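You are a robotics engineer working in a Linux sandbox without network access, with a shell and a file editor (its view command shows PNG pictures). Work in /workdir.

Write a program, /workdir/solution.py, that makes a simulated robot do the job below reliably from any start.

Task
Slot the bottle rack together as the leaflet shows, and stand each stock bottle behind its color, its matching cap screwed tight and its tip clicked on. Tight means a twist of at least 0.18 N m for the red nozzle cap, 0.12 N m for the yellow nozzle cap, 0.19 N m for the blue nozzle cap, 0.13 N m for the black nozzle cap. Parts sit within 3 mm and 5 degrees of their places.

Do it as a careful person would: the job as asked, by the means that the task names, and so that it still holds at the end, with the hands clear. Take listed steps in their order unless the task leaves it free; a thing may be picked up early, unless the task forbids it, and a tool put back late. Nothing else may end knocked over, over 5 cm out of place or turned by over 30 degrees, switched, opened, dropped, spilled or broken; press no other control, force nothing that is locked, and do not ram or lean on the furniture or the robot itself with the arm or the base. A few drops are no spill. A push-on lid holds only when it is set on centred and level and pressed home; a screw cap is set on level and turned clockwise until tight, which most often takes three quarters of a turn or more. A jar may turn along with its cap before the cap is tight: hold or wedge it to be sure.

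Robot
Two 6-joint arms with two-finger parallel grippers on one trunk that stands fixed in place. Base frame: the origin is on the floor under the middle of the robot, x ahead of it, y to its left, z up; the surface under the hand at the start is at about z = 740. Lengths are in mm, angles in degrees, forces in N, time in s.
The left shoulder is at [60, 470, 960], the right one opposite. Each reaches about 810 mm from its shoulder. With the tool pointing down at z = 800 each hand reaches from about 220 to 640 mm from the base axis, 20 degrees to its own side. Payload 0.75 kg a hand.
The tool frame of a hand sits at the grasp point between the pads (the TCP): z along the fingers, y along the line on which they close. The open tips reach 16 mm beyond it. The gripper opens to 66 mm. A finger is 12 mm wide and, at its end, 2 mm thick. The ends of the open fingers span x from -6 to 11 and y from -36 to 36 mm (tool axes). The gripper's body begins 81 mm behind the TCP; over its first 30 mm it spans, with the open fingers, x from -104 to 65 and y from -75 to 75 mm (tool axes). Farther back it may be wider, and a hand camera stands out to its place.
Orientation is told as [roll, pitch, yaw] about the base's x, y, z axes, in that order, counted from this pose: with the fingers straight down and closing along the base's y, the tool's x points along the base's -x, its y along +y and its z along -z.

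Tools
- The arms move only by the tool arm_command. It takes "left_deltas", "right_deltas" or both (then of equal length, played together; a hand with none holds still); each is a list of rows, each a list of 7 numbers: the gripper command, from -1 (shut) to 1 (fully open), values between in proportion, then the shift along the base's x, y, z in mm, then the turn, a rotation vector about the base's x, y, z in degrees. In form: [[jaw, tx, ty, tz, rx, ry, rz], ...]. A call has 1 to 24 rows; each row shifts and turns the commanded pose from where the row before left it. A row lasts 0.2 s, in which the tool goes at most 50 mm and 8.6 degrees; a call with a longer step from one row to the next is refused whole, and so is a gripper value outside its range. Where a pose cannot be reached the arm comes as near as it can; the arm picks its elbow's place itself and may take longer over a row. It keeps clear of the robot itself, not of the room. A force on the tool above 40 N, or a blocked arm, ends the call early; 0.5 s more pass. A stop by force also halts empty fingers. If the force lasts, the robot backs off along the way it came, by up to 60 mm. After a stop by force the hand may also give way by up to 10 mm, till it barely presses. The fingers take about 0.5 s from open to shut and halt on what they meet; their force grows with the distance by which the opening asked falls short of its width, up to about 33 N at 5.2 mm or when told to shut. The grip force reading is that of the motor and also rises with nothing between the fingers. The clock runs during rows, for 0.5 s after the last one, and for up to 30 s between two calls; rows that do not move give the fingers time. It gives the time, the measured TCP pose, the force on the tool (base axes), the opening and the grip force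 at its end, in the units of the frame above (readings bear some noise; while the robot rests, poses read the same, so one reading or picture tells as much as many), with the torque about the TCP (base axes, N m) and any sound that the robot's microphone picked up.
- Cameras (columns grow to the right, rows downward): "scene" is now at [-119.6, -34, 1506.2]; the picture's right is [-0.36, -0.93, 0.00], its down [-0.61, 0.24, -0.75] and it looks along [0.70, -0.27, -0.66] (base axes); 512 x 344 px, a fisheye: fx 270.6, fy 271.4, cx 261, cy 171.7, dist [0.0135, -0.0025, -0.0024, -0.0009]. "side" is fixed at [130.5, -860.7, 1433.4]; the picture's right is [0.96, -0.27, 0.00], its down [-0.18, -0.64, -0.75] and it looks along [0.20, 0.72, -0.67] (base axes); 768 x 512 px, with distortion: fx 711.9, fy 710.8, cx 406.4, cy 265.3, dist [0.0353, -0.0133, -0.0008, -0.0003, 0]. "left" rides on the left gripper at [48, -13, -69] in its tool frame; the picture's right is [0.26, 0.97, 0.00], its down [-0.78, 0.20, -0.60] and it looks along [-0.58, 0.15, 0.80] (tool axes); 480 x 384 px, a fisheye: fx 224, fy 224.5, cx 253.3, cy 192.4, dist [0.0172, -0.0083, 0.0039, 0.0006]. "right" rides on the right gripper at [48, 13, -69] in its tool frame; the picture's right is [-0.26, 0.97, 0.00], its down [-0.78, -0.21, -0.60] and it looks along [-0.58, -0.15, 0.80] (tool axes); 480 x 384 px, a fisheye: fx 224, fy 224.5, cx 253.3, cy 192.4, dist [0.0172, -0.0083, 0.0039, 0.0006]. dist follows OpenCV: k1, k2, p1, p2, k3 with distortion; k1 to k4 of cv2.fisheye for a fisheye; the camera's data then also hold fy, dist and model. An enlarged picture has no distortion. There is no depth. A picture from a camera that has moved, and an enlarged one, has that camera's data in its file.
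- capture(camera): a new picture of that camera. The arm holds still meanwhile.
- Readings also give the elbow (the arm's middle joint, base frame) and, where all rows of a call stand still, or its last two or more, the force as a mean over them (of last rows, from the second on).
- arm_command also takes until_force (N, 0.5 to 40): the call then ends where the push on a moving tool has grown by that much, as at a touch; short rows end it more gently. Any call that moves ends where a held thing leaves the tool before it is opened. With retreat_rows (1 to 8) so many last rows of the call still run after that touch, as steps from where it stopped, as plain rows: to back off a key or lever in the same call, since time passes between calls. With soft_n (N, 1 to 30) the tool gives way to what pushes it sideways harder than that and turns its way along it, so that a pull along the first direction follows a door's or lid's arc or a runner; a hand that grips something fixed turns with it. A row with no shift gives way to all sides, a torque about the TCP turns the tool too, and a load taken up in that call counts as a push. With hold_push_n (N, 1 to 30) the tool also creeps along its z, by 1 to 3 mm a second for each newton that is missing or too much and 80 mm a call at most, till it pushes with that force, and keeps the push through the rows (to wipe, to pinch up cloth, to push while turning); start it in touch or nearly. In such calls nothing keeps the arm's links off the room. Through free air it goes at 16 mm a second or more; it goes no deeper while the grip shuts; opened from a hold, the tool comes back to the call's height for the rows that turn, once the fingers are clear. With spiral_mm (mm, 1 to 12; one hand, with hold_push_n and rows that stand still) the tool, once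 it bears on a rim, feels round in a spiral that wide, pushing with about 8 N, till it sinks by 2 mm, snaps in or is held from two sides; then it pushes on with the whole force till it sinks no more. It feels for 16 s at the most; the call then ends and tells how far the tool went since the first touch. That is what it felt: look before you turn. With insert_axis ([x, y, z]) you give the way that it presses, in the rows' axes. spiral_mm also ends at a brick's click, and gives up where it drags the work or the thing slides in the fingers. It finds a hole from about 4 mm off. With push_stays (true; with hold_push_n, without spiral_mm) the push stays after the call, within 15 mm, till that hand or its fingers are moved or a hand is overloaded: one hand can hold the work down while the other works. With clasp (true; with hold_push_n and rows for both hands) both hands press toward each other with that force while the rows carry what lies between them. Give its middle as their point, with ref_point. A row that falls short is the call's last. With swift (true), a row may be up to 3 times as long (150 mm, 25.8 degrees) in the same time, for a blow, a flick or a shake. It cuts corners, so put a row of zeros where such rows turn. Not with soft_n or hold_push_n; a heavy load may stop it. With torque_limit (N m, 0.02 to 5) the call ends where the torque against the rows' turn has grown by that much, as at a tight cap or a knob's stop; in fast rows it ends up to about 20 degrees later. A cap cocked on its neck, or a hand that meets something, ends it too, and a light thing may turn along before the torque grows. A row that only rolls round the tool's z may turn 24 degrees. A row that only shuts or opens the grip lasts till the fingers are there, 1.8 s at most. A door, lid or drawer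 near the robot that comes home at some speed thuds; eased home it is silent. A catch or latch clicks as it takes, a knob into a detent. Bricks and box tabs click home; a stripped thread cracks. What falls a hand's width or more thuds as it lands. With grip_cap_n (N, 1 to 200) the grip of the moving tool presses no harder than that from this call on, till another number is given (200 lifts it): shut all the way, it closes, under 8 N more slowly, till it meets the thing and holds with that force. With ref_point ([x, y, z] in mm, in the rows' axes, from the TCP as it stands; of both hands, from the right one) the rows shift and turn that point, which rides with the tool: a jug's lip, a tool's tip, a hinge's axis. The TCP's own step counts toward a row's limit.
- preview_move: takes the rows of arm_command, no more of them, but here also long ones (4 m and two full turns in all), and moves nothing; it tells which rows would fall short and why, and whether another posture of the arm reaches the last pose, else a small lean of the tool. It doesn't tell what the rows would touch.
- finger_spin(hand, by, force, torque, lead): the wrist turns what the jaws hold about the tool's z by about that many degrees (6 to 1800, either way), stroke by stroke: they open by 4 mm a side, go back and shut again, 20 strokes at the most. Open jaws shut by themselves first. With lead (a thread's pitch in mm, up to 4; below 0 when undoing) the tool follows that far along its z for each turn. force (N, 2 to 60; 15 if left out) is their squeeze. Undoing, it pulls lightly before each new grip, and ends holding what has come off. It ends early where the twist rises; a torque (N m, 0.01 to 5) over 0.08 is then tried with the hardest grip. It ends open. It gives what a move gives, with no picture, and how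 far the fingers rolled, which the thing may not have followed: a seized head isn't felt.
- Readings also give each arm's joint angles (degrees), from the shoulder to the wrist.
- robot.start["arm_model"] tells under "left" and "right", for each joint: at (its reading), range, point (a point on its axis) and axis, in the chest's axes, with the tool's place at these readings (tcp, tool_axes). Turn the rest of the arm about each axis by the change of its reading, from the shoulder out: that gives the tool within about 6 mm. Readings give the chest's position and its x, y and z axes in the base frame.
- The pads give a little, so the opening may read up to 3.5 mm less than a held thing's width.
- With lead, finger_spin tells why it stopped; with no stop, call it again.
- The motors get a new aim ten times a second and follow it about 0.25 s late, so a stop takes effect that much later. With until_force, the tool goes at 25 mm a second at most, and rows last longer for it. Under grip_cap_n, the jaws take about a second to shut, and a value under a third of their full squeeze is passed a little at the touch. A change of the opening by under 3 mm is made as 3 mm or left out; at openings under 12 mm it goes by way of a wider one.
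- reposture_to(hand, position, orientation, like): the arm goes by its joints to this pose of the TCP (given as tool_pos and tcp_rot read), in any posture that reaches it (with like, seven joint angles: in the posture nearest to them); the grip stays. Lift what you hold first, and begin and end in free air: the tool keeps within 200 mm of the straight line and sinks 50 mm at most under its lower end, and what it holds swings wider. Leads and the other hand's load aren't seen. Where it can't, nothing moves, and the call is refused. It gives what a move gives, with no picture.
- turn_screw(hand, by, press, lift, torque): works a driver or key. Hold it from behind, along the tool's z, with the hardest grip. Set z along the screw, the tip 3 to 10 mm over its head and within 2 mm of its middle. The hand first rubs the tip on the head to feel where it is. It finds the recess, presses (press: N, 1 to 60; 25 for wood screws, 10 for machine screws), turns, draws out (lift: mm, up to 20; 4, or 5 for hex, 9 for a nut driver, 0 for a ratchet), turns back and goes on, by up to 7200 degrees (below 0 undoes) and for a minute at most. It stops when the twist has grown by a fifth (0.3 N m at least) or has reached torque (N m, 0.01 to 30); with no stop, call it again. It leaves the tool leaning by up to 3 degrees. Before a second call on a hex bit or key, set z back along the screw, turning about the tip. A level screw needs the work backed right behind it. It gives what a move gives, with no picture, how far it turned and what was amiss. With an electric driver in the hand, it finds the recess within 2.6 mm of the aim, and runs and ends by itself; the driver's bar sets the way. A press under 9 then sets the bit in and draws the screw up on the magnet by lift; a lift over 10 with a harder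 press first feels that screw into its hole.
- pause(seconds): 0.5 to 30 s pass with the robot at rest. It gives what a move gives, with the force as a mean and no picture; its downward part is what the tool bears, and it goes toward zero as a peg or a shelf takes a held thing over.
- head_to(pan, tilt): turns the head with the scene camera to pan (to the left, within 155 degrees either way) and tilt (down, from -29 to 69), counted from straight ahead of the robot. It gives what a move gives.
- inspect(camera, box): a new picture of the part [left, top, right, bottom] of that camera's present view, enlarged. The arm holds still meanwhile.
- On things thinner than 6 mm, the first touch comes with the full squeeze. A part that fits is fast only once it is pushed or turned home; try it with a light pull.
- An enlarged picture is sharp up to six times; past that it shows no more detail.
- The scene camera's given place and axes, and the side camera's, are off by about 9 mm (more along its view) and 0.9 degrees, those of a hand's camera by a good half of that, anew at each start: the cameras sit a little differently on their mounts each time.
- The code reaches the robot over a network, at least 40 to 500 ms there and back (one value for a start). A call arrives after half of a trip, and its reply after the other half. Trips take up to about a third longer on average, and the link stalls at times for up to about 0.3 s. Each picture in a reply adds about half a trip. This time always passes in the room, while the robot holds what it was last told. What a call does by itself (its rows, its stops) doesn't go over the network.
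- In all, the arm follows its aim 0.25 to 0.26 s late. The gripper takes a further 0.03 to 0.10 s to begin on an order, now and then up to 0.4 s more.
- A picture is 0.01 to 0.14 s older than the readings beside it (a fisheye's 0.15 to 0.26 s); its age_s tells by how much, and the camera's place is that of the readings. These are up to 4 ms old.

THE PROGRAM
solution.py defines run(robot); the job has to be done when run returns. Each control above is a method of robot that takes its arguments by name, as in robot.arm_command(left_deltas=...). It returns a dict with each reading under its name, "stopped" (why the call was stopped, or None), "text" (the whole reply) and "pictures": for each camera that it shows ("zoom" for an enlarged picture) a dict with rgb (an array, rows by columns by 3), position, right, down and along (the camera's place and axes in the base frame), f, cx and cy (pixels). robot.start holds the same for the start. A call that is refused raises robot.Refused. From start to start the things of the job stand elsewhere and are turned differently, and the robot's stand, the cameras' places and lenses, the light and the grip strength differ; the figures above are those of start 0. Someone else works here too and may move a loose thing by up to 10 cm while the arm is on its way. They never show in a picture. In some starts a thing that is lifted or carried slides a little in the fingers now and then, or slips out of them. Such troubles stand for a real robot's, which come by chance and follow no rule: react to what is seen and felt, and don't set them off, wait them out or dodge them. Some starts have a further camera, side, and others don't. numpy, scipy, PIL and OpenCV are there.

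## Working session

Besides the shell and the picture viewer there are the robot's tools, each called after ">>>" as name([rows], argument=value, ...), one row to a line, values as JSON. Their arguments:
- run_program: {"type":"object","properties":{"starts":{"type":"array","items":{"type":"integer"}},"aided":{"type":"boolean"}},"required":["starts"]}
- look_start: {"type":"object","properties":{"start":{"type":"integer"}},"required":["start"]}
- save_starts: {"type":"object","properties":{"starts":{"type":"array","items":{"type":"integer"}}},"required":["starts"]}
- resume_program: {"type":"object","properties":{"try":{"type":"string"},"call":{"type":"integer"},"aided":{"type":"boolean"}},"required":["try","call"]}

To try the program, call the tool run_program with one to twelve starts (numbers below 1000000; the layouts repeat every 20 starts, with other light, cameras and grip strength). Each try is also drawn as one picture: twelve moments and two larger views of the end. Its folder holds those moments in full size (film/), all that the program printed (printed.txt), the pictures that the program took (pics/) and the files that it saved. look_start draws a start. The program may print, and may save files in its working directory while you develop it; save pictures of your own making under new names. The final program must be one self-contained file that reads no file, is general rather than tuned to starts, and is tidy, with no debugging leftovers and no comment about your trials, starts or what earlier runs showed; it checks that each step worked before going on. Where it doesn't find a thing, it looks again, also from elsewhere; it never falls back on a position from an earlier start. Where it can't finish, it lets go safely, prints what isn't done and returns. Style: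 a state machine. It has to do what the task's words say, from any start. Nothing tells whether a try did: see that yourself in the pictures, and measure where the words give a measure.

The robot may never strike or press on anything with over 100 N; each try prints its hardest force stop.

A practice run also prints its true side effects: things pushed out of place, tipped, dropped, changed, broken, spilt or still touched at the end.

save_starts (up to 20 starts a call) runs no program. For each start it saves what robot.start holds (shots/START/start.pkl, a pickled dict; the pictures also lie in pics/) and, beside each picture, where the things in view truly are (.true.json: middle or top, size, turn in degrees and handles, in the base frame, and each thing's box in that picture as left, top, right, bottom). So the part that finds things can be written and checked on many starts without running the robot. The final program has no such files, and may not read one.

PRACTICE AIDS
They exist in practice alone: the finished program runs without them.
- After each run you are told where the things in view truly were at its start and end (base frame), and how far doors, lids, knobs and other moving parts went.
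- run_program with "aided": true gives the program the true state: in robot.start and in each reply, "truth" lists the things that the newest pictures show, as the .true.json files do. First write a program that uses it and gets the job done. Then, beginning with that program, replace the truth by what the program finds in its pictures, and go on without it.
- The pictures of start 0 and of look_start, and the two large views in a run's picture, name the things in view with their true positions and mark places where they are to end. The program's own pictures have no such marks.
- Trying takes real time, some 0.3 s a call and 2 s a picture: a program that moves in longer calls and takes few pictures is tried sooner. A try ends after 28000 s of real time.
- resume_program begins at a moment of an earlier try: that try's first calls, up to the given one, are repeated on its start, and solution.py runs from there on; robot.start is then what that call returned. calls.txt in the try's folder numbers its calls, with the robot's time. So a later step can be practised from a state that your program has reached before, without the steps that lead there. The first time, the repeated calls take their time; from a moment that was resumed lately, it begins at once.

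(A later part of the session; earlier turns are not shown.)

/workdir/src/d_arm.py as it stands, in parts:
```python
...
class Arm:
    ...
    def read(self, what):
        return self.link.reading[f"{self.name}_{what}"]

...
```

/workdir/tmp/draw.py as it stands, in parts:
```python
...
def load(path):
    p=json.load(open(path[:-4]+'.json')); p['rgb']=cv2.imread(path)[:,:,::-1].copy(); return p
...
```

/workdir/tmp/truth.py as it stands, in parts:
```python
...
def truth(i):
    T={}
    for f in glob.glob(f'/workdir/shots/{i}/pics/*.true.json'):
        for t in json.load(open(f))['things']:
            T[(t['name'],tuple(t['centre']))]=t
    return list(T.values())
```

```bash
cd /workdir; for f in exp/lib1.py exp/e8.py exp/e9.py exp/e10.py tmp/c2.py tmp/env.py tmp/off.py tmp/draw.py tmp/sheet.py tmp/truth.py; do echo "#### $f"; cat $f; done; ls runs | tail -40
```

```text
#### exp/lib1.py
import pickle,time
np.set_printoptions(precision=2,suppress=True,linewidth=200)
def truth_things(start):
    out=[]
    for t in start['truth']:
        n=t['name']; x,y,z=t['centre']; c=n.split()[0]
        if 'base' in n: out.append(Thing('base',None,BASE,pose((x,y,740),rot_z(t['yaw']))))
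        elif 'rail' in n: out.append(Thing('rail',None,RAIL,pose((x,y,748),rot_z(t['yaw']))))
        elif 'divider' in n: out.append(Thing('divider',None,DIVIDER,pose((x,y,748),rot_z(t['yaw']+90))))
        elif 'bottle' in n: out.append(Thing('bottle',c,BOTTLE[c],pose((x,y,748))))
        elif 'cap' in n: out.append(Thing('cap',c,CAP[c],pose((x,y,748))))
        elif 'tip' in n and z>756: out.append(Thing('tip',c,TIP[c],pose((x,y,748))))
    g=lambda n:[t for t in out if t.name==n]
    if g('red cap') and g('yellow cap'): out.append(Thing('cap','black',CAP['black'],pose((g('red cap')[0].T[:3,3]+g('yellow cap')[0].T[:3,3])/2)))
    return out
LOG=[]
def look(arm,target,things,shift=2.0,tag='',hs=(1.0,.3,1.0,.5,2.5,.5)):
    view=arm.picture(); exp=arm.camera(view); tool=arm.tool()
    bodies=[Body(target.parts(),upright(target.T,target.floor),np.ones(6))]; D=[CAMERA_SLACK*2,covariance(footing_spread(target,shift,shift/2))]
    if arm.held: bodies.append(Body(arm.held.shape,tool@arm.grip,np.ones(6),rides=True)); D.append(covariance(hs,tool[:3,:3],tool[:3,:3]@(arm.grip[:3,3]-(4,0,6))))
    bodies+=[Body(t.parts(),t.T) for t in things if t is not target and t is not arm.held and t.host is None and in_sight(view,exp,t.T,t.shape,400)]+[arm.fingers()]
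    cam,cov=refine([view],exp,bodies,block_diag(*D),(10,6,4,2.5))
    LOG.append((tag,view.rgb,dict(view.__dict__,features=None,tones=None,_odds=None),cam,[(b.T,b.spread is not None) for b in bodies]))
    if len(LOG)%3==0: cv2.imwrite('o%02d_%s.png'%(len(LOG),tag),overlay(view,cam,bodies))
    old=target.T; target.own=exp@inv(cam)@bodies[0].T; s='%s %s ag %.2f n%d moved %s'%(tag,target.name,bodies[0].agreement,bodies[0].seen,deviation(target.T,old))
    if arm.held: g=arm.eye()@inv(cam)@bodies[1].T; s+=' | held ag %.2f n%d d %s sd %s'%(bodies[1].agreement,bodies[1].seen,deviation(g,arm.grip),np.sqrt(np.diag(bodies[1].doubt))); arm.grip=g
    print(s); return bodies
def overlay(view,camera,bodies,k=2):
    im=cv2.resize(view.rgb[:,:,::-1],None,fx=k,fy=k,interpolation=cv2.INTER_CUBIC)
    for i,b in enumerate(bodies):
        if b.spread is None: continue
        e=visible_edges(view,camera,bodies,i)
        if not len(e['local']): continue
        uv=view.project(apply(inv(camera)@b.T,e['local']))
        sc,pl=edge_evidence(view,uv,e,3); ok=((sc>0.1)&(abs(pl)<1.5)).any(1)
        for (u,v),o in zip((uv+.5)*k-.5,ok): cv2.circle(im,(int(round(u)),int(round(v))),1,(0,255,0) if o else (255,0,255),-1)
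    return im
def calibrate(sv,arm,things,c,views):
    az=heading(c-arm.chain.shoulder)
    for k,(yaw,lean,to) in enumerate(views):
        R=rot_z(az+to)@rot_y(-lean)@rot_z(yaw-to)@DOWN
        T=pose(vec(c[0],c[1],900)-R[:,0]*30-vec(*R[:2,2],0)*110,R)
        if not arm.comfortable(arm.solve(T)): print('skip',yaw); continue
        arm.move(T); v=arm.picture()
        if k==0: print('seat',sv.seat_camera(arm,v))
        print(len(sv.absorb(arm,v,things,380)),arm.error,np.sqrt(np.diag(sv.P))[sv.blocks[arm]][:6])
#### exp/e8.py
def say(r): return ' / '.join(l for l in r['text'].split('\n') if not l.startswith(('left','right','chest','head','clock','stops so')))
def carry(L,d,grip,things,op=26):
    L.jaw=op/33-1; G=d.T@inv(grip); L.move(pose((*L.tool()[:2,3],max(900,L.tool()[2,3])),L.tool()[:3,:3]),pose((*G[:2,3],900),G[:3,:3]),shifted(G,UP*35)); look(L,d,things,shift=3,tag='pre')
    G=upright(d.T,d.T[2,3])@inv(grip); L.move(G,pace=15); L.settle(G,.8); L.set_opening(0); print('opening',L.read('opening'),L.read('grip_force'))
    L.held,L.grip=d,inv(L.tool())@d.T; L.grip=pose(L.grip[:3,3]*(1,0,1)+grip[:3,3]*(0,1,0),grip[:3,:3])
def slot_in(L,base,things,seat,h1,h2,h3,off,cross):
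    def at(h,dx=0,dy=0,tilt=0,yaw=0): return base.T@seat@pose((cross,0,0),rot_z(yaw))@pose((dx-cross,dy,h),rot_x(tilt))@inv(L.grip)
    def state(): e=inv(base.T@seat)@L.tool()@L.grip; return np.r_[apply(e,(cross,0,0))-(cross,0,0),rotvec(e[:3,:3])]
    def show(tag): print('  ',tag,state(),L.read('force'),say(L.link.reading)); return state()[2]
    s=max((1,-1),key=lambda s:L.solve(at(h1,0,0,6*s))[2] if L.solve(at(h1,0,0,6*s)) is not None else 0); tilt=6*s
    # low corner is at -y for positive tilt
    L.move(shifted(L.tool(),UP*70),at(h1+35,off),at(h1+9,off,1.5*s,tilt)); look(L,base,things,tag='hover')
    L.move(at(h1+3,off,1.5*s,tilt),pace=4); show('free')
    L.move(at(h1-3,off,1.5*s,tilt),pace=2.5,touching=True); z=show('touch')
    for dy in (0,-1.5,-3,-4.5,-6):
        L.move(at(z-3.5,off,dy*s,tilt),pace=1,touching=True); z2=show('sweep %g'%dy)
        if z2<h1-4: break
        z=z2
    else: return False
    L.move(at(z2-1,off,0,0),pace=4); look(L,base,things,tag='in1')
    L.move(at(h2+3,off),pace=5,touching=True); show('free')
    L.move(at(h2-3,off),pace=2.5,touching=True); z=z0=show('touch')
    for k in range(1,8):
        dx=off*(1-k*1.5/abs(off))
        L.move(at(z-3.5,dx),pace=1,touching=True); z2=show('slide %g'%dx)
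        if z2<h2-4.5: break
        z=z2
    else: return False
    L.move(at(z2-1),pace=4); look(L,base,things,tag='in2')
    L.move(at(h3+3),pace=5,touching=True); show('free')
    L.move(at(h3-3.5),pace=2.5,touching=True); z=show('touch')
    for yaw in ((1.5,-1.5,0) if h3 else (0,)):
        L.move(*[at(z-3.5,yaw=yaw*k) for k in (0,.3,.6,.8,1)],touching=True); z=show('twist %g'%yaw)
    print('   drop since block',z0-z,'expected',h2)
    L.move(L.tool()); look(L,base,things,tag='home'); show('home')
    return True
def rack(link,L,R,things,sv):
    base=[t for t in things if t.kind=='base'][0]; divs=sorted([t for t in things if t.kind=='divider'],key=lambda t:t.T[0,3]); rail=[t for t in things if t.kind=='rail'][0]
    L.repost(pose((330,200,950),tool_rotation(-30)))
    calibrate(sv,L,things,base.T[:3,3],[(0,0,0),(-110,0,0),(0,25,60),(0,25,-60)])
    calibrate(sv,L,things,np.mean([d.T[:3,3] for d in divs],0),[(70,0,0)])
    ymat=min(d.T[1,3] for d in divs); xm=rail.T[0,3]
    goal=pose((xm+10,ymat-150,740),rot_z(0 if abs(heading(base.T[:3,0]))<90 else 180))
    for sg in (1,-1):
        grip=inv(pose((28.5,HALF_SPAN,RACK_TOP-6),rot_z(90+sg*90)@DOWN))
        if L.route([shifted(base.T@inv(grip),UP*100),base.T@inv(grip),goal@inv(grip)]) and L.comfortable(L.solve(goal@inv(grip))): break
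    carry(L,base,grip,things); L.move(shifted(L.tool(),UP*6),pace=5); L.move(shifted(goal@inv(L.grip),UP*6),pace=20); L.move(goal@inv(L.grip),pace=4); base.own=upright(L.tool()@L.grip,740)
    L.set_opening(24); L.held=None; L.move(shifted(L.tool(),UP*50),pace=15); look(L,base,things,shift=4,tag='moved')
    for k,d in enumerate(divs+[rail]):
        for sg in (-1,1):
            if k<5: grip=inv(pose((12+sg*-FINGER_MIDDLE*(1 if sg>0 else 1)-(2 if sg>0 else 0),0,DIVIDER_HEIGHT-3),rot_z(90+sg*90)@DOWN)); seat=pose((STATIONS[k],0,GROOVE_FLOOR),rot_z(90))
            else: grip=inv(pose((sg*(-FINGER_MIDDLE+18),0,RAIL_HEIGHT-6),rot_z(90+sg*90)@DOWN)); seat=pose((0,-HALF_SPAN,FLOOR_TOP))
            if L.comfortable(L.solve(d.T@inv(grip))) and L.comfortable(L.solve(base.T@seat@inv(grip))): break
        else: print('no grip',k); continue
        print('PART',k,'camera at',sg,link.reading['clock'])
        carry(L,d,grip,things); L.move(shifted(L.tool(),UP*15),pace=5)
        ok=slot_in(L,base,things,seat,*((53,27.3,3,-3,HALF_SPAN) if k<5 else (50,22,0,3,0)))
        print('OK',ok)
        L.move(L.tool()); L.set_opening(20); L.held=None; d.mount(base,seat); L.move(shifted(L.tool(),UP*60),pace=15)
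        if not ok: break
    L.move(shifted(L.tool(),UP*40)); L.picture()
def cap_test(link,R,things,sv):
    g=lambda n:[t for t in things if t.name==n][0]
    R.repost(pose((300,-300,950),tool_rotation(20)))
    calibrate(sv,R,things,g('red cap').T[:3,3]+(40,0,0),[(0,0,0),(-110,0,0),(0,25,60),(0,25,-60),(100,0,0)])
    for colour,mode in (('yellow',8),('black',20),('red','spin'),('blue','hold')):
        cap,b=g(colour+' cap'),g(colour+' bottle'); az=heading(b.T[:3,3]-R.chain.shoulder); print('CAP',colour,mode)
        cap.own=pose(cap.T[:3,3],rot_z(az+20)); grip=inv(pose((0,0,FINGER_END+2),DOWN))
        carry(R,cap,grip,things,op=48); hs=(1.5,.3,1,1,1,.01)
        at=lambda h: pose(b.T[:3,3]+UP*(BOTTLE_HEIGHT+h),rot_z(az+140))@inv(R.grip)
        R.move(shifted(R.tool(),UP*130),at(30)); look(R,b,things,tag='hover',hs=hs); R.move(at(8),pace=5); look(R,b,things,tag='near',hs=hs)
        def state(): e=R.tool()@R.grip; return np.r_[e[:3,3]-b.T[:3,3]-UP*BOTTLE_HEIGHT,e[:2,2]*57.3,R.q[5],(R.aim-R.q)[4:]]
        def show(tag): print(' ',tag,state(),R.read('force'),R.read('ft_torque')[2],R.read('opening'),say(link.reading))
        R.settle(at(2),.5,R.grip[:3,3]); R.move(at(-8),pace=3,touching=True); show('on'); q0=R.q
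        def side():
            if 'side' in link.robot.start['pictures']:
                v=View(link.robot.start['pictures']['side']); u,w=v.project(apply(inv(v.T),b.T[:3,3]+UP*80)); link.call('inspect',camera='side',box=[int(u-70),int(w-70),int(u+70),int(w+70)])
        side()
        if mode in (8,20):
            for stroke in range(2):
                for k in range(10):
                    q=q0.copy(); q[5]+=28*(k+1); a=R.bearing(q,mode); R.send([a,a]); show('turn')
                side(); q=q0.copy(); q[5]=R.q[5]; R.send([q+R.sag]); R.set_opening(44); 
                if stroke==0: R.send([q0+R.sag+R.way*FRICTION]); R.set_opening(0); show('regrip')
        elif mode=='spin':
            for k in range(2): link.call('finger_spin',hand='right',by=500,force=20,torque=0.3,lead=3); show('spin'); side()
        else:
            for stroke in range(2):
                z=-R.chain.forward(R.q)[:3,2]*-1
                for k in range(2):
                    link.call('arm_command',right_deltas=[[-1,0,0,0,*(z*7).tolist()]]*20,hold_push_n=20,torque_limit=0.3); show('hold')
                side(); link.call('arm_command',right_deltas=[[.33,0,0,0,0,0,0]]); R.jaw=.33; show('open')
                if stroke==0: link.call('arm_command',right_deltas=[[.33,0,0,0,*(z*(q0[5]-R.q[5])/14).tolist()]]*14); link.call('arm_command',right_deltas=[[-1,0,0,0,0,0,0]]); show('regrip')
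        R.jaw=.45; link.call('arm_command',right_deltas=[[.45,0,0,0,0,0,0]]); link.call('arm_command',right_deltas=[[.45,0,0,10,0,0,0]]*5); R.held=None; cap.mount(b,pose((0,0,BOTTLE_HEIGHT-10))); R.repost(shifted(R.tool(),UP*10)); R.picture()
def run(robot):
    link=Link(robot); L=Arm(link,'left'); R=Arm(link,'right'); things=truth_things(robot.start); y=[t for t in things if t.kind=='base'][0].T[1,3]
    sv=Survey([L,R],things); sv.P[34:,34:]/=16
    if y>100: R.repost(pose((270,-620,1060),tool_rotation(0))); rack(link,L,R,things,sv)
    else: L.repost(pose((270,620,1060),tool_rotation(0))); cap_test(link,R,things,sv)
#### exp/e9.py
def say(r): return ' / '.join(l for l in r['text'].split('\n') if not l.startswith(('left','right','chest','head','clock','stops so','Tool pose','The ')))[:150]
def carry(L,d,grip,things,op=26):
    L.jaw=op/33-1; G=d.T@inv(grip); L.move(pose((*L.tool()[:2,3],max(900,L.tool()[2,3])),L.tool()[:3,:3]),pose((*G[:2,3],900),G[:3,:3]),shifted(G,UP*35)); b=look(L,d,things,shift=3,tag='pre')
    if b[0].agreement<.5: return False
    G=upright(d.T,d.floor)@inv(grip); L.move(shifted(G,UP*12),pace=15); look(L,d,things,shift=1,tag='pre2')
    G=upright(d.T,d.floor)@inv(grip); L.move(G,pace=10); L.settle(G,.6); L.set_opening(0); print('opening',L.read('opening'),L.read('grip_force'))
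    L.held,L.grip=d,inv(L.tool())@upright(d.T,d.floor); L.grip=pose(L.grip[:3,3]*(1,0,1)+grip[:3,3]*(0,1,0),grip[:3,:3]); return True
def cap_test(link,R,things,sv,modes):
    g=lambda n:([t for t in things if t.name==n]+[None])[0]
    R.repost(pose((300,-300,950),tool_rotation(20)))
    calibrate(sv,R,things,g('red cap').T[:3,3]+(40,0,0),[(0,0,0),(-110,0,0),(0,25,60),(0,25,-60),(100,0,0)])
    for colour in ('yellow','black','red','blue'):
        cap,b,tip=g(colour+' cap'),g(colour+' bottle'),g(colour+' tip'); az=heading(b.T[:3,3]-R.chain.shoulder)
        if not R.comfortable(R.solve(pose(b.T[:3,3]+UP*190,tool_rotation(az)))): continue
        mode=modes.pop(0); print('CAP',colour,mode,link.reading['clock'])
        cap.own=pose(cap.T[:3,3],rot_z(az+20)); grip=inv(pose((FINGER_MIDDLE,0,FINGER_END+2),DOWN))
        if not carry(R,cap,grip,things,op=48): modes.insert(0,mode); continue
        hs=(1.5,.3,1,1,1,.01)
        at=lambda h: pose(b.T[:3,3]+UP*(BOTTLE_HEIGHT+h),rot_z(az+140))@inv(R.grip)
        R.move(shifted(R.tool(),UP*130),at(30)); look(R,b,things,tag='hover',hs=hs); R.move(at(8),pace=5); look(R,b,things,tag='near',hs=hs)
        def state(): e=R.tool()@R.grip; return np.r_[e[:3,3]-b.T[:3,3]-UP*BOTTLE_HEIGHT,e[:2,2]*57.3,R.q[5],(R.aim-R.q)[5:]]
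        def show(tag): print(' ',tag,state(),R.read('force'),R.read('ft_torque')[2],R.read('opening'),say(link.reading))
        R.settle(at(2),.5,R.grip[:3,3]); R.move(at(-13),pace=3,touching=True); show('on'); q0=R.q
        def side():
            if 'side' in link.robot.start['pictures']:
                v=View(link.robot.start['pictures']['side']); u,w=v.project(apply(inv(v.T),b.T[:3,3]+UP*80)); link.call('inspect',camera='side',box=[int(u-70),int(w-70),int(u+70),int(w+70)])
        side()
        if mode in (10,20,28):
            for stroke in range(3):
                for k in range(7):
                    q=q0.copy(); q[5]+=40*(k+1); a=R.bearing(q,mode); R.send([a,a,a]); show('turn')
                side(); q=R.q; R.send([q+R.sag]); R.set_opening(44); side()
                if stroke<2: q[5]=q0[5]; R.send([q+R.sag+R.way*FRICTION]); R.set_opening(0); show('regrip'); q0=R.q
        elif mode=='spin':
            for k in range(2): link.call('finger_spin',hand='right',by=500,force=20,torque=0.3,lead=3); show('spin'); print(link.reading['text'][-400:]); side()
        else:
            for stroke in range(3):
                z=R.chain.forward(R.q)[:3,2]
                for k in range(2):
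                    link.call('arm_command',right_deltas=[[-1,0,0,0,*(z*7).tolist()]]*20,hold_push_n=20,torque_limit=0.3); show('hold')
                side(); link.call('arm_command',right_deltas=[[.33,0,0,0,0,0,0]]); R.jaw=.33; show('open')
                if stroke<2: link.call('arm_command',right_deltas=[[.33,0,0,0,*(z*(q0[5]-R.q[5])/14).tolist()]]*14); link.call('arm_command',right_deltas=[[-1,0,0,0,0,0,0]]); show('regrip')
        R.jaw=.45; link.call('arm_command',right_deltas=[[.45,0,0,0,0,0,0]]); link.call('arm_command',right_deltas=[[.45,0,0,10,0,0,0]]*5); R.held=None; R.repost(shifted(R.tool(),UP*10))
        cap.mount(b,pose((0,0,BOTTLE_HEIGHT-11))); R.move(pose(b.T[:3,3]+UP*150,tool_rotation(az))); look(R,b,things,shift=6,tag='capped'); side()
        if tip is None: continue
        tip.own=pose(tip.T[:3,3],rot_z(heading(tip.T[:3,3]-R.chain.shoulder))); grip=inv(pose((FINGER_MIDDLE,0,FINGER_END+5),DOWN))
        if not carry(R,tip,grip,things,op=28): continue
        at=lambda h: pose(b.T[:3,3]+UP*(BOTTLE_HEIGHT-11+CAP_HEIGHT+h),rot_z(az))@inv(R.grip)
        R.move(shifted(R.tool(),UP*20),pace=8); R.move(shifted(R.tool(),UP*130),at(15)); look(R,b,things,tag='tiphover',hs=hs); R.move(at(4),pace=5); look(R,b,things,tag='tipnear',hs=hs)
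        R.settle(at(2),.4,R.grip[:3,3]); show('over'); R.move(at(-8),pace=2,touching=True); show('in'); R.move(at(-15),pace=2,touching=True); show('in'); side()
        q=R.q
        for f in (5,10,15,20,25,30): a=R.bearing(q,f); R.send([a,a,a]); show('press %d'%f)
        R.send([R.q+R.sag]); R.set_opening(26); R.held=None; R.move(shifted(R.tool(),UP*30),pace=10); side(); R.picture(); tip.mount(cap,pose((0,0,18)))
def run(robot):
    link=Link(robot); L=Arm(link,'left'); R=Arm(link,'right'); things=truth_things(robot.start); x=int([t for t in things if t.kind=='base'][0].T[0,3])
    sv=Survey([L,R],things); sv.P[34:,34:]/=16
    modes=[20,'hold',28,'spin'] if x==397 else ['spin',10,'hold',20] if x%2 else ['hold',28,20,10]
    L.repost(pose((270,620,1060),tool_rotation(0))); cap_test(link,R,things,sv,modes)
#### exp/e10.py
import pickle
def run(robot):
    link=Link(robot); L=Arm(link,'left'); R=Arm(link,'right'); H=Head(link)
    L.repost(pose((200,760,1100),tool_rotation(40))); R.repost(pose((200,-760,1100),tool_rotation(-40)))
    v=H.panorama((170,-560),(780,760))
    r,d,a=v.T[:3,:3].T
    pickle.dump(dict(rgb=v.rgb,position=v.T[:3,3],right=r,down=d,along=a,f=v.focal[0],cx=v.centre[0],cy=v.centre[1],cast=H.cast),open('pano.pkl','wb'))
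#### tmp/c2.py
exec(open('/workdir/tmp/off.py').read())
def pano(n):
    run=glob.glob(f'runs/016_start{n}')[0]
    class FR:
        start=dict(pictures=dict(scene=load(run+'/pics/000_scene.png'))); zs=sorted(glob.glob(run+'/pics/*zoom.png'))
        class Refused(Exception): pass
        def head_to(s,**k): return {}
        def capture(s,**k): return dict(pictures=dict(scene=load(sorted(glob.glob(run+'/pics/*scene.png'))[-1])))
        def inspect(s,**k): return dict(pictures=dict(zoom=load(s.zs.pop(0))))
    return Head(Link(FR())).panorama((170,-560),(780,760))
def detect(v):
    cam=v.T; things=[]; out=[]
    def go(kind,colour,shape,z,count=1,spots=None,rests=slice(0,1)):
        t=Thing(kind,colour,shape); xy=spots_around((470,100),(310,660),t) if spots is None else spots(t)
        others=[Body(o.shape,o.T) for o in things]; t0=time.time()
        f=find(v,cam,t,np.c_[xy,np.full(len(xy),z)],others,t.rests()[rests],count+1)
        out.append('%s %s(%.1fs)'%(t.name[:3]+t.name[-3:],'/'.join('%.2f'%a for a,_ in f[max(0,count-1):]),time.time()-t0))
        things.extend(Thing(kind,colour,shape,T) for a,T in f[:count])
    go('base',None,BASE,740); go('rail',None,RAIL,748); go('divider',None,DIVIDER,748,5)
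    for c in COLORS: go('bottle',c,BOTTLE[c],748)
    tb=Table(v,cam,things); mid=np.mean([t.middle for t in things if t.kind=='bottle'],0)
    def near(t):
        xy=spots_around(mid,400,t); return xy[tb.before_leaflet(np.c_[xy,np.full(len(xy),740)])>0]
    for c in COLORS: go('cap',c,CAP[c],748,1,near)
    for c in COLORS: go('tip',c,TIP[c],748,1,near,slice(0,2))
    print(' '.join(out)); return things,tb
if __name__=='__main__':
  ims=[]
  for n in map(int,sys.argv[1:]):
    v=pano(n); things,tb=detect(v)
    im=overlay(v,v.T,[Body(t.shape,t.T,np.ones(6)) for t in things],k=1)[:, 100:1500]
    m=np.dstack([tb.bare*160]*3).astype(np.uint8); m[tb.index(np.c_[tb.far,np.arange(len(tb.far))*3-600])]=(0,0,255)
    m=cv2.resize(m[::-1,::-1],(460,224)); im=im.copy(); im[:224,:460]=m; ims.append(im)
  sheet(ims,'tmp/s_%s.png'%sys.argv[1],1,0.6,sys.argv[1:])
#### tmp/env.py
import sys,pickle,glob,time,os; sys.path.insert(0,'/workdir/tmp')
for f in sorted(glob.glob('/workdir/src/[a-y]_*.py')): exec(compile(open(f).read(),f,'exec'))
exec(open('/workdir/tmp/draw.py').read())
from sheet import sheet
from truth import truth
np.set_printoptions(precision=2,suppress=True,linewidth=200)
#### tmp/off.py
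exec(open('/workdir/tmp/env.py').read())
class FakeRobot:
    def __init__(s,start): s.start=start
def start_of(run):
    n=int(run.split('start')[1]); s=pickle.load(open(f'/workdir/shots/{n%20}/start.pkl','rb')); return s
def set_view(arm,path):
    p=load(path); v=View(p,arm.cast); T=v.T@inv(arm.mount); q=arm.chain.solve(T)
    r=dict(arm.link.reading); r[arm.name+'_tool_pos']=T[:3,3]; r[arm.name+'_tcp_rot']=pose_angles(T); r[arm.name+'_joint angles']=np.insert(q,2,0); arm.link.reading=r
    return v
def truth_things(n,extra=True):
    out=[]
    for t in truth(n%20):
        nm=t['name']; x,y,z=t['centre']; c=nm.split()[0]
        if 'base' in nm: out.append(Thing('base',None,BASE,pose((x,y,740),rot_z(t['yaw']))))
        elif 'rail' in nm: out.append(Thing('rail',None,RAIL,pose((x,y,748),rot_z(t['yaw']))))
        elif 'divider' in nm: out.append(Thing('divider',None,DIVIDER,pose((x,y,748),rot_z(t['yaw']+90))))
        elif 'bottle' in nm: out.append(Thing('bottle',c,BOTTLE[c],pose((x,y,748))))
        elif 'cap' in nm: out.append(Thing('cap',c,CAP[c],pose((x,y,748))))
        elif 'tip' in nm and z>756: out.append(Thing('tip',c,TIP[c],pose((x,y,748))))
    g=lambda n:[t for t in out if t.name==n][0]
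    out.append(Thing('cap','black',CAP['black'],pose((g('red cap').T[:3,3]+g('yellow cap').T[:3,3])/2)))
    return out
#### tmp/draw.py
def overlay(view,camera,bodies,k=2,crop=None,col=None):
    im=cv2.resize(view.rgb[:,:,::-1],None,fx=k,fy=k,interpolation=cv2.INTER_CUBIC)
    for i,b in enumerate(bodies):
        if b.spread is None: continue
        e=visible_edges(view,camera,bodies,i)
        if not len(e['local']): continue
        uv=view.project(apply(inv(camera)@b.T,e['local']))
        sc,pl=edge_evidence(view,uv,e,3); ok=((sc>0.1)&(abs(pl)<1.5)).any(1)
        for (u,v),o in zip((uv+.5)*k-.5,ok): cv2.circle(im,(int(round(u)),int(round(v))),1,(0,255,0) if o else (255,0,255),-1)
    return im
def ortho(view,camera,T,origin,ex,ey,xr,yr,k=6,tick=10):
    xs=np.arange(xr[0],xr[1],1/k); ys=np.arange(yr[1],yr[0],-1/k)
    P=np.array(origin,float)+xs[None,:,None]*np.array(ex,float)+ys[:,None,None]*np.array(ey,float)
    uv=view.project(apply(inv(camera)@T,P)).astype(np.float32)
    im=cv2.remap(view.rgb[:,:,::-1].copy(),uv[...,0],uv[...,1],cv2.INTER_CUBIC)
    for x in np.arange(math.ceil(xr[0]/tick)*tick,xr[1],tick):
        for y in np.arange(math.ceil(yr[0]/tick)*tick,yr[1],tick):
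            u,v=int((x-xr[0])*k),int((yr[1]-y)*k); cv2.circle(im,(u,v),1,(0,255,0),-1)
        cv2.putText(im,'%g'%x,(u-8,10),0,0.35,(0,255,0),1)
    for y in np.arange(math.ceil(yr[0]/tick)*tick,yr[1],tick): cv2.putText(im,'%g'%y,(0,int((yr[1]-y)*k)+3),0,0.35,(0,255,0),1)
    return im
import json
def load(path):
    p=json.load(open(path[:-4]+'.json')); p['rgb']=cv2.imread(path)[:,:,::-1].copy(); return p
def fitdims(make,params,steps,cases,rounds=3):
    """cases: list of (view,camera,T list). make(params)->list of shapes"""
    def total(par,keep=False):
        S=make(**par); tot=0;n=0
        for c in cases:
            v,cam,Ts,occ=c
            bs=[Body(S,T,[.01]*6 if len(Ts)==1 else [1,1,.01,.01,.01,1]) for T in Ts]+occ
            cam,_=refine([v],cam,bs,np.diag([10,10,10,3,3,3.])**2,reaches=(3,))
            if keep: c[1]=cam; c[2]=[b.T for b in bs[:len(Ts)]]
            for i in range(len(Ts)):
                e=visible_edges(v,cam,bs,i,spacing=3,most=3000)
                if not len(e['local']): continue
                sc,pl=edge_evidence(v,v.project(apply(inv(cam)@bs[i].T,e['local'])),e,4)
                tot+=(sc*np.exp(-.5*(pl/1.0)**2)).max(1).sum()-0.12*len(sc); n+=len(sc)
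        return tot
    best=total(params,True)
    for r in range(rounds):
        for k,st in steps.items():
            for sg in (1,-1):
                moved=False
                while True:
                    p=dict(params); p[k]+=sg*st/2**r; t=total(p)
                    if t>best: params=p; best=t; total(p,True); moved=True
                    else: break
                if moved: break
        print(round(best,1),{k:round(v,2) for k,v in params.items()},flush=True)
    return params
#### tmp/sheet.py
import sys,cv2,numpy as np
def sheet(paths,out,cols,scale=1.0,labels=None):
    ims=[cv2.imread(p) if isinstance(p,str) else p for p in paths]
    h=max(i.shape[0] for i in ims if i is not None);w=max(i.shape[1] for i in ims if i is not None)
    rows=(len(ims)+cols-1)//cols
    S=np.zeros((rows*h,cols*w,3),np.uint8)
    for k,i in enumerate(ims):
        if i is None: continue
        r,c=divmod(k,cols);S[r*h:r*h+i.shape[0],c*w:c*w+i.shape[1]]=i
        cv2.putText(S,str(labels[k]) if labels else str(k),(c*w+5,r*h+20),0,0.6,(0,255,0),2)
    if scale!=1: S=cv2.resize(S,None,fx=scale,fy=scale,interpolation=cv2.INTER_AREA if scale<1 else cv2.INTER_CUBIC)
    cv2.imwrite(out,S)
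if __name__=='__main__':
    sheet(sys.argv[4:],sys.argv[1],int(sys.argv[2]),float(sys.argv[3]),[p.split('/')[-1][:14] for p in sys.argv[4:]])
#### tmp/truth.py
import json,glob,numpy as np
def truth(i):
    T={}
    for f in glob.glob(f'/workdir/shots/{i}/pics/*.true.json'):
        for t in json.load(open(f))['things']:
            T[(t['name'],tuple(t['centre']))]=t
    return list(T.values())
002_start6
003_start6
004_start6
005_start6
006_start26
006_start6
007_start6
008_start6
009_start0
009_start13
009_start3
010_start0
010_start13
010_start3
011_start14
011_start4
011_start8
011_start9
012_start9
013_start13
013_start15
013_start9
014_start0
014_start13
014_start14
014_start15
014_start9
015_start11
015_start13
015_start20
016_start100
016_start102
016_start103
016_start105
016_start108
016_start110
016_start112
016_start114
016_start117
016_start119
```

View /workdir/start0/pics/000_scene.png

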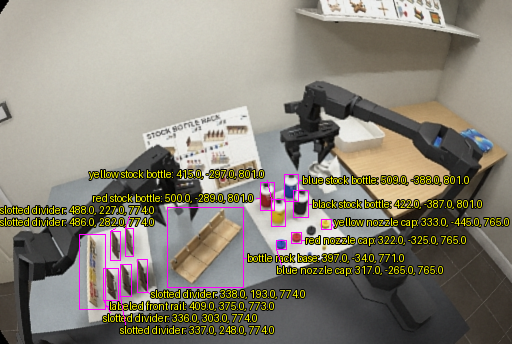

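View /workdir/start0/pics/000_side.png

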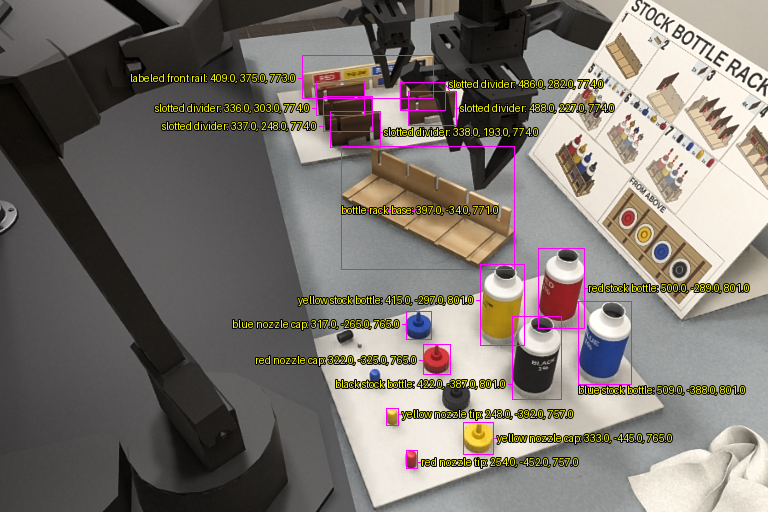

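```bash
cd /workdir; export OMP_NUM_THREADS=1 OPENBLAS_NUM_THREADS=1; cat > tmp/l1.py <<'E'
exec(open('/workdir/tmp/off.py').read())
for n in range(20):
    T=truth(n); g=lambda s:[t for t in T if s in t['name']]
    b=g('base')[0]; r=g('rail')[0]; d=np.array([t['centre'][:2] for t in g('divider')]); bo=np.array([t['centre'][:2] for t in g('bottle') if 'stock' in t['name']]); ca=np.array([t['centre'][:2] for t in g('cap')]); ti=np.array([t['centre'][:2] for t in g('tip')])
    f=lambda a:'x%d..%d y%d..%d'%(a[:,0].min(),a[:,0].max(),a[:,1].min(),a[:,1].max())
    print(n,'base',b['centre'][:2],b['yaw'],'| rail',r['centre'][:2],r['yaw'],'| div',f(d),[t['yaw'] for t in g('divider')][:2],'| bot',f(bo),'| cap',f(ca),'| tip',f(ti))
E
python3 tmp/l1.py; python3 - <<'E'
import pickle
s=pickle.load(open('/workdir/shots/0/start.pkl','rb'))
print(s['arm_model']['left']['range'],s['arm_model']['left']['at'])
E
```

```text
0 base [397.0, -34.0] -54.0 | rail [409.0, 375.0] 1.0 | div x336..488 y193..303 [-89.0, -89.0] | bot x415..509 y-388..-289 | cap x317..333 y-445..-265 | tip x248..254 y-452..-392
1 base [468.0, 47.0] 89.0 | rail [453.0, 477.0] -11.0 | div x346..509 y313..422 [-101.0, -101.0] | bot x477..572 y-307..-193 | cap x383..396 y-345..-166 | tip x312..316 y-351..-291
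2 base [442.0, 159.0] -20.0 | rail [498.0, 564.0] 5.0 | div x429..586 y379..488 [-85.0, -85.0] | bot x514..610 y-232..-123 | cap x416..436 y-282..-104 | tip x349..353 y-306..-232
3 base [333.0, 15.0] -142.0 | rail [381.0, 473.0] -5.0 | div x290..447 y300..410 [-95.0, -95.0] | bot x421..515 y-380..-272 | cap x323..340 y-403..-223 | tip x242..249 y-408..-335
4 base [518.0, 90.0] 152.0 | rail [578.0, 542.0] 3.0 | div x507..662 y357..467 [-87.0, -87.0] | bot x583..668 y-285..-185 | cap x488..495 y-313..-145 | tip x408..408 y-325..-265
5 base [472.0, 172.0] 50.0 | rail [487.0, 568.0] 2.0 | div x414..567 y386..495 [-88.0, -88.0] | bot x517..619 y-211..-109 | cap x421..427 y-245..-65 | tip x323..341 y-242..-193
6 base [372.0, 121.0] 81.0 | rail [451.0, 528.0] -1.0 | div x372..524 y349..459 [-91.0, -91.0] | bot x472..574 y-216..-115 | cap x394..395 y-255..-75 | tip x314..314 y-254..-194
7 base [393.0, 174.0] 62.0 | rail [443.0, 595.0] 0.0 | div x368..518 y414..524 [-90.0, -90.0] | bot x466..557 y-250..-150 | cap x356..372 y-290..-110 | tip x290..291 y-289..-229
8 base [518.0, 30.0] -115.0 | rail [468.0, 425.0] 5.0 | div x400..557 y239..348 [-85.0, -85.0] | bot x524..619 y-351..-252 | cap x432..444 y-409..-211 | tip x358..364 y-416..-357
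9 base [381.0, 169.0] 145.0 | rail [388.0, 586.0] 6.0 | div x321..478 y399..508 [-84.0, -84.0] | bot x418..508 y-205..-89 | cap x322..330 y-224..-44 | tip x242..244 y-220..-160
10 base [439.0, 71.0] 65.0 | rail [431.0, 537.0] 4.0 | div x360..515 y352..462 [-86.0, -86.0] | bot x461..571 y-292..-184 | cap x362..396 y-341..-154 | tip x317..318 y-366..-272
11 base [434.0, 42.0] 132.0 | rail [361.0, 494.0] 5.0 | div x292..448 y309..419 [-85.0, -85.0] | bot x424..520 y-306..-197 | cap x323..345 y-356..-177 | tip x259..266 y-365..-305
12 base [456.0, 69.0] -118.0 | rail [436.0, 495.0] 0.0 | div x362..512 y315..425 [-90.0, -90.0] | bot x443..547 y-282..-178 | cap x367..375 y-318..-125 | tip x287..287 y-318..-258
13 base [344.0, -10.0] 37.0 | rail [375.0, 411.0] -2.0 | div x294..447 y234..344 [-92.0, -92.0] | bot x425..514 y-339..-235 | cap x329..335 y-382..-202 | tip x253..255 y-385..-325
14 base [371.0, 277.0] 3.0 | rail [412.0, 617.0] -7.0 | div x315..474 y448..557 [-97.0, -97.0] | bot x422..508 y-203..-96 | cap x324..340 y-251..-72 | tip x255..260 y-258..-198
15 base [339.0, 203.0] 144.0 | rail [359.0, 586.0] 5.0 | div x291..448 y400..509 [-85.0, -85.0] | bot x422..526 y-227..-117 | cap x325..337 y-250..-71 | tip x245..249 y-245..-185
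16 base [425.0, 158.0] -141.0 | rail [421.0, 511.0] 0.0 | div x345..495 y331..441 [-90.0, -90.0] | bot x479..587 y-215..-109 | cap x373..400 y-253..-71 | tip x311..331 y-244..-209
17 base [450.0, 40.0] 83.0 | rail [491.0, 428.0] 1.0 | div x418..569 y247..357 [-89.0, -89.0] | bot x526..613 y-356..-255 | cap x430..434 y-393..-213 | tip x350..351 y-391..-331
18 base [470.0, 65.0] 82.0 | rail [451.0, 461.0] 2.0 | div x378..531 y279..389 [-88.0, -88.0] | bot x474..569 y-317..-209 | cap x382..394 y-366..-192 | tip x308..324 y-384..-315
19 base [478.0, 159.0] -73.0 | rail [428.0, 566.0] 5.0 | div x360..517 y379..489 [-85.0, -85.0] | bot x456..543 y-266..-164 | cap x361..374 y-302..-106 | tip x281..291 y-301..-235
[[-175.0, 175.0], [-104.0, 70.0], [0.0, 0.0], [2.0, 178.0], [-175.0, 175.0], [-105.0, 126.0], [-175.0, 175.0]] [56.88, 40.34, 0.0, 44.43, 0.07, 96.62, 56.61]
```

```bash
cd /workdir; ls shots/0/pics; python3 tmp/sheet.py tmp/s2.png 4 0.75 $(for i in 1 2 3 4 5 6 7 8 9 10 11 12; do ls shots/$i/pics/*scene.png; done)
```

```text
000_left.json
000_left.png
000_left.true.json
000_right.json
000_right.png
000_right.true.json
000_scene.json
000_scene.png
000_scene.true.json
000_side.json
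000_side.png
000_side.true.json
```

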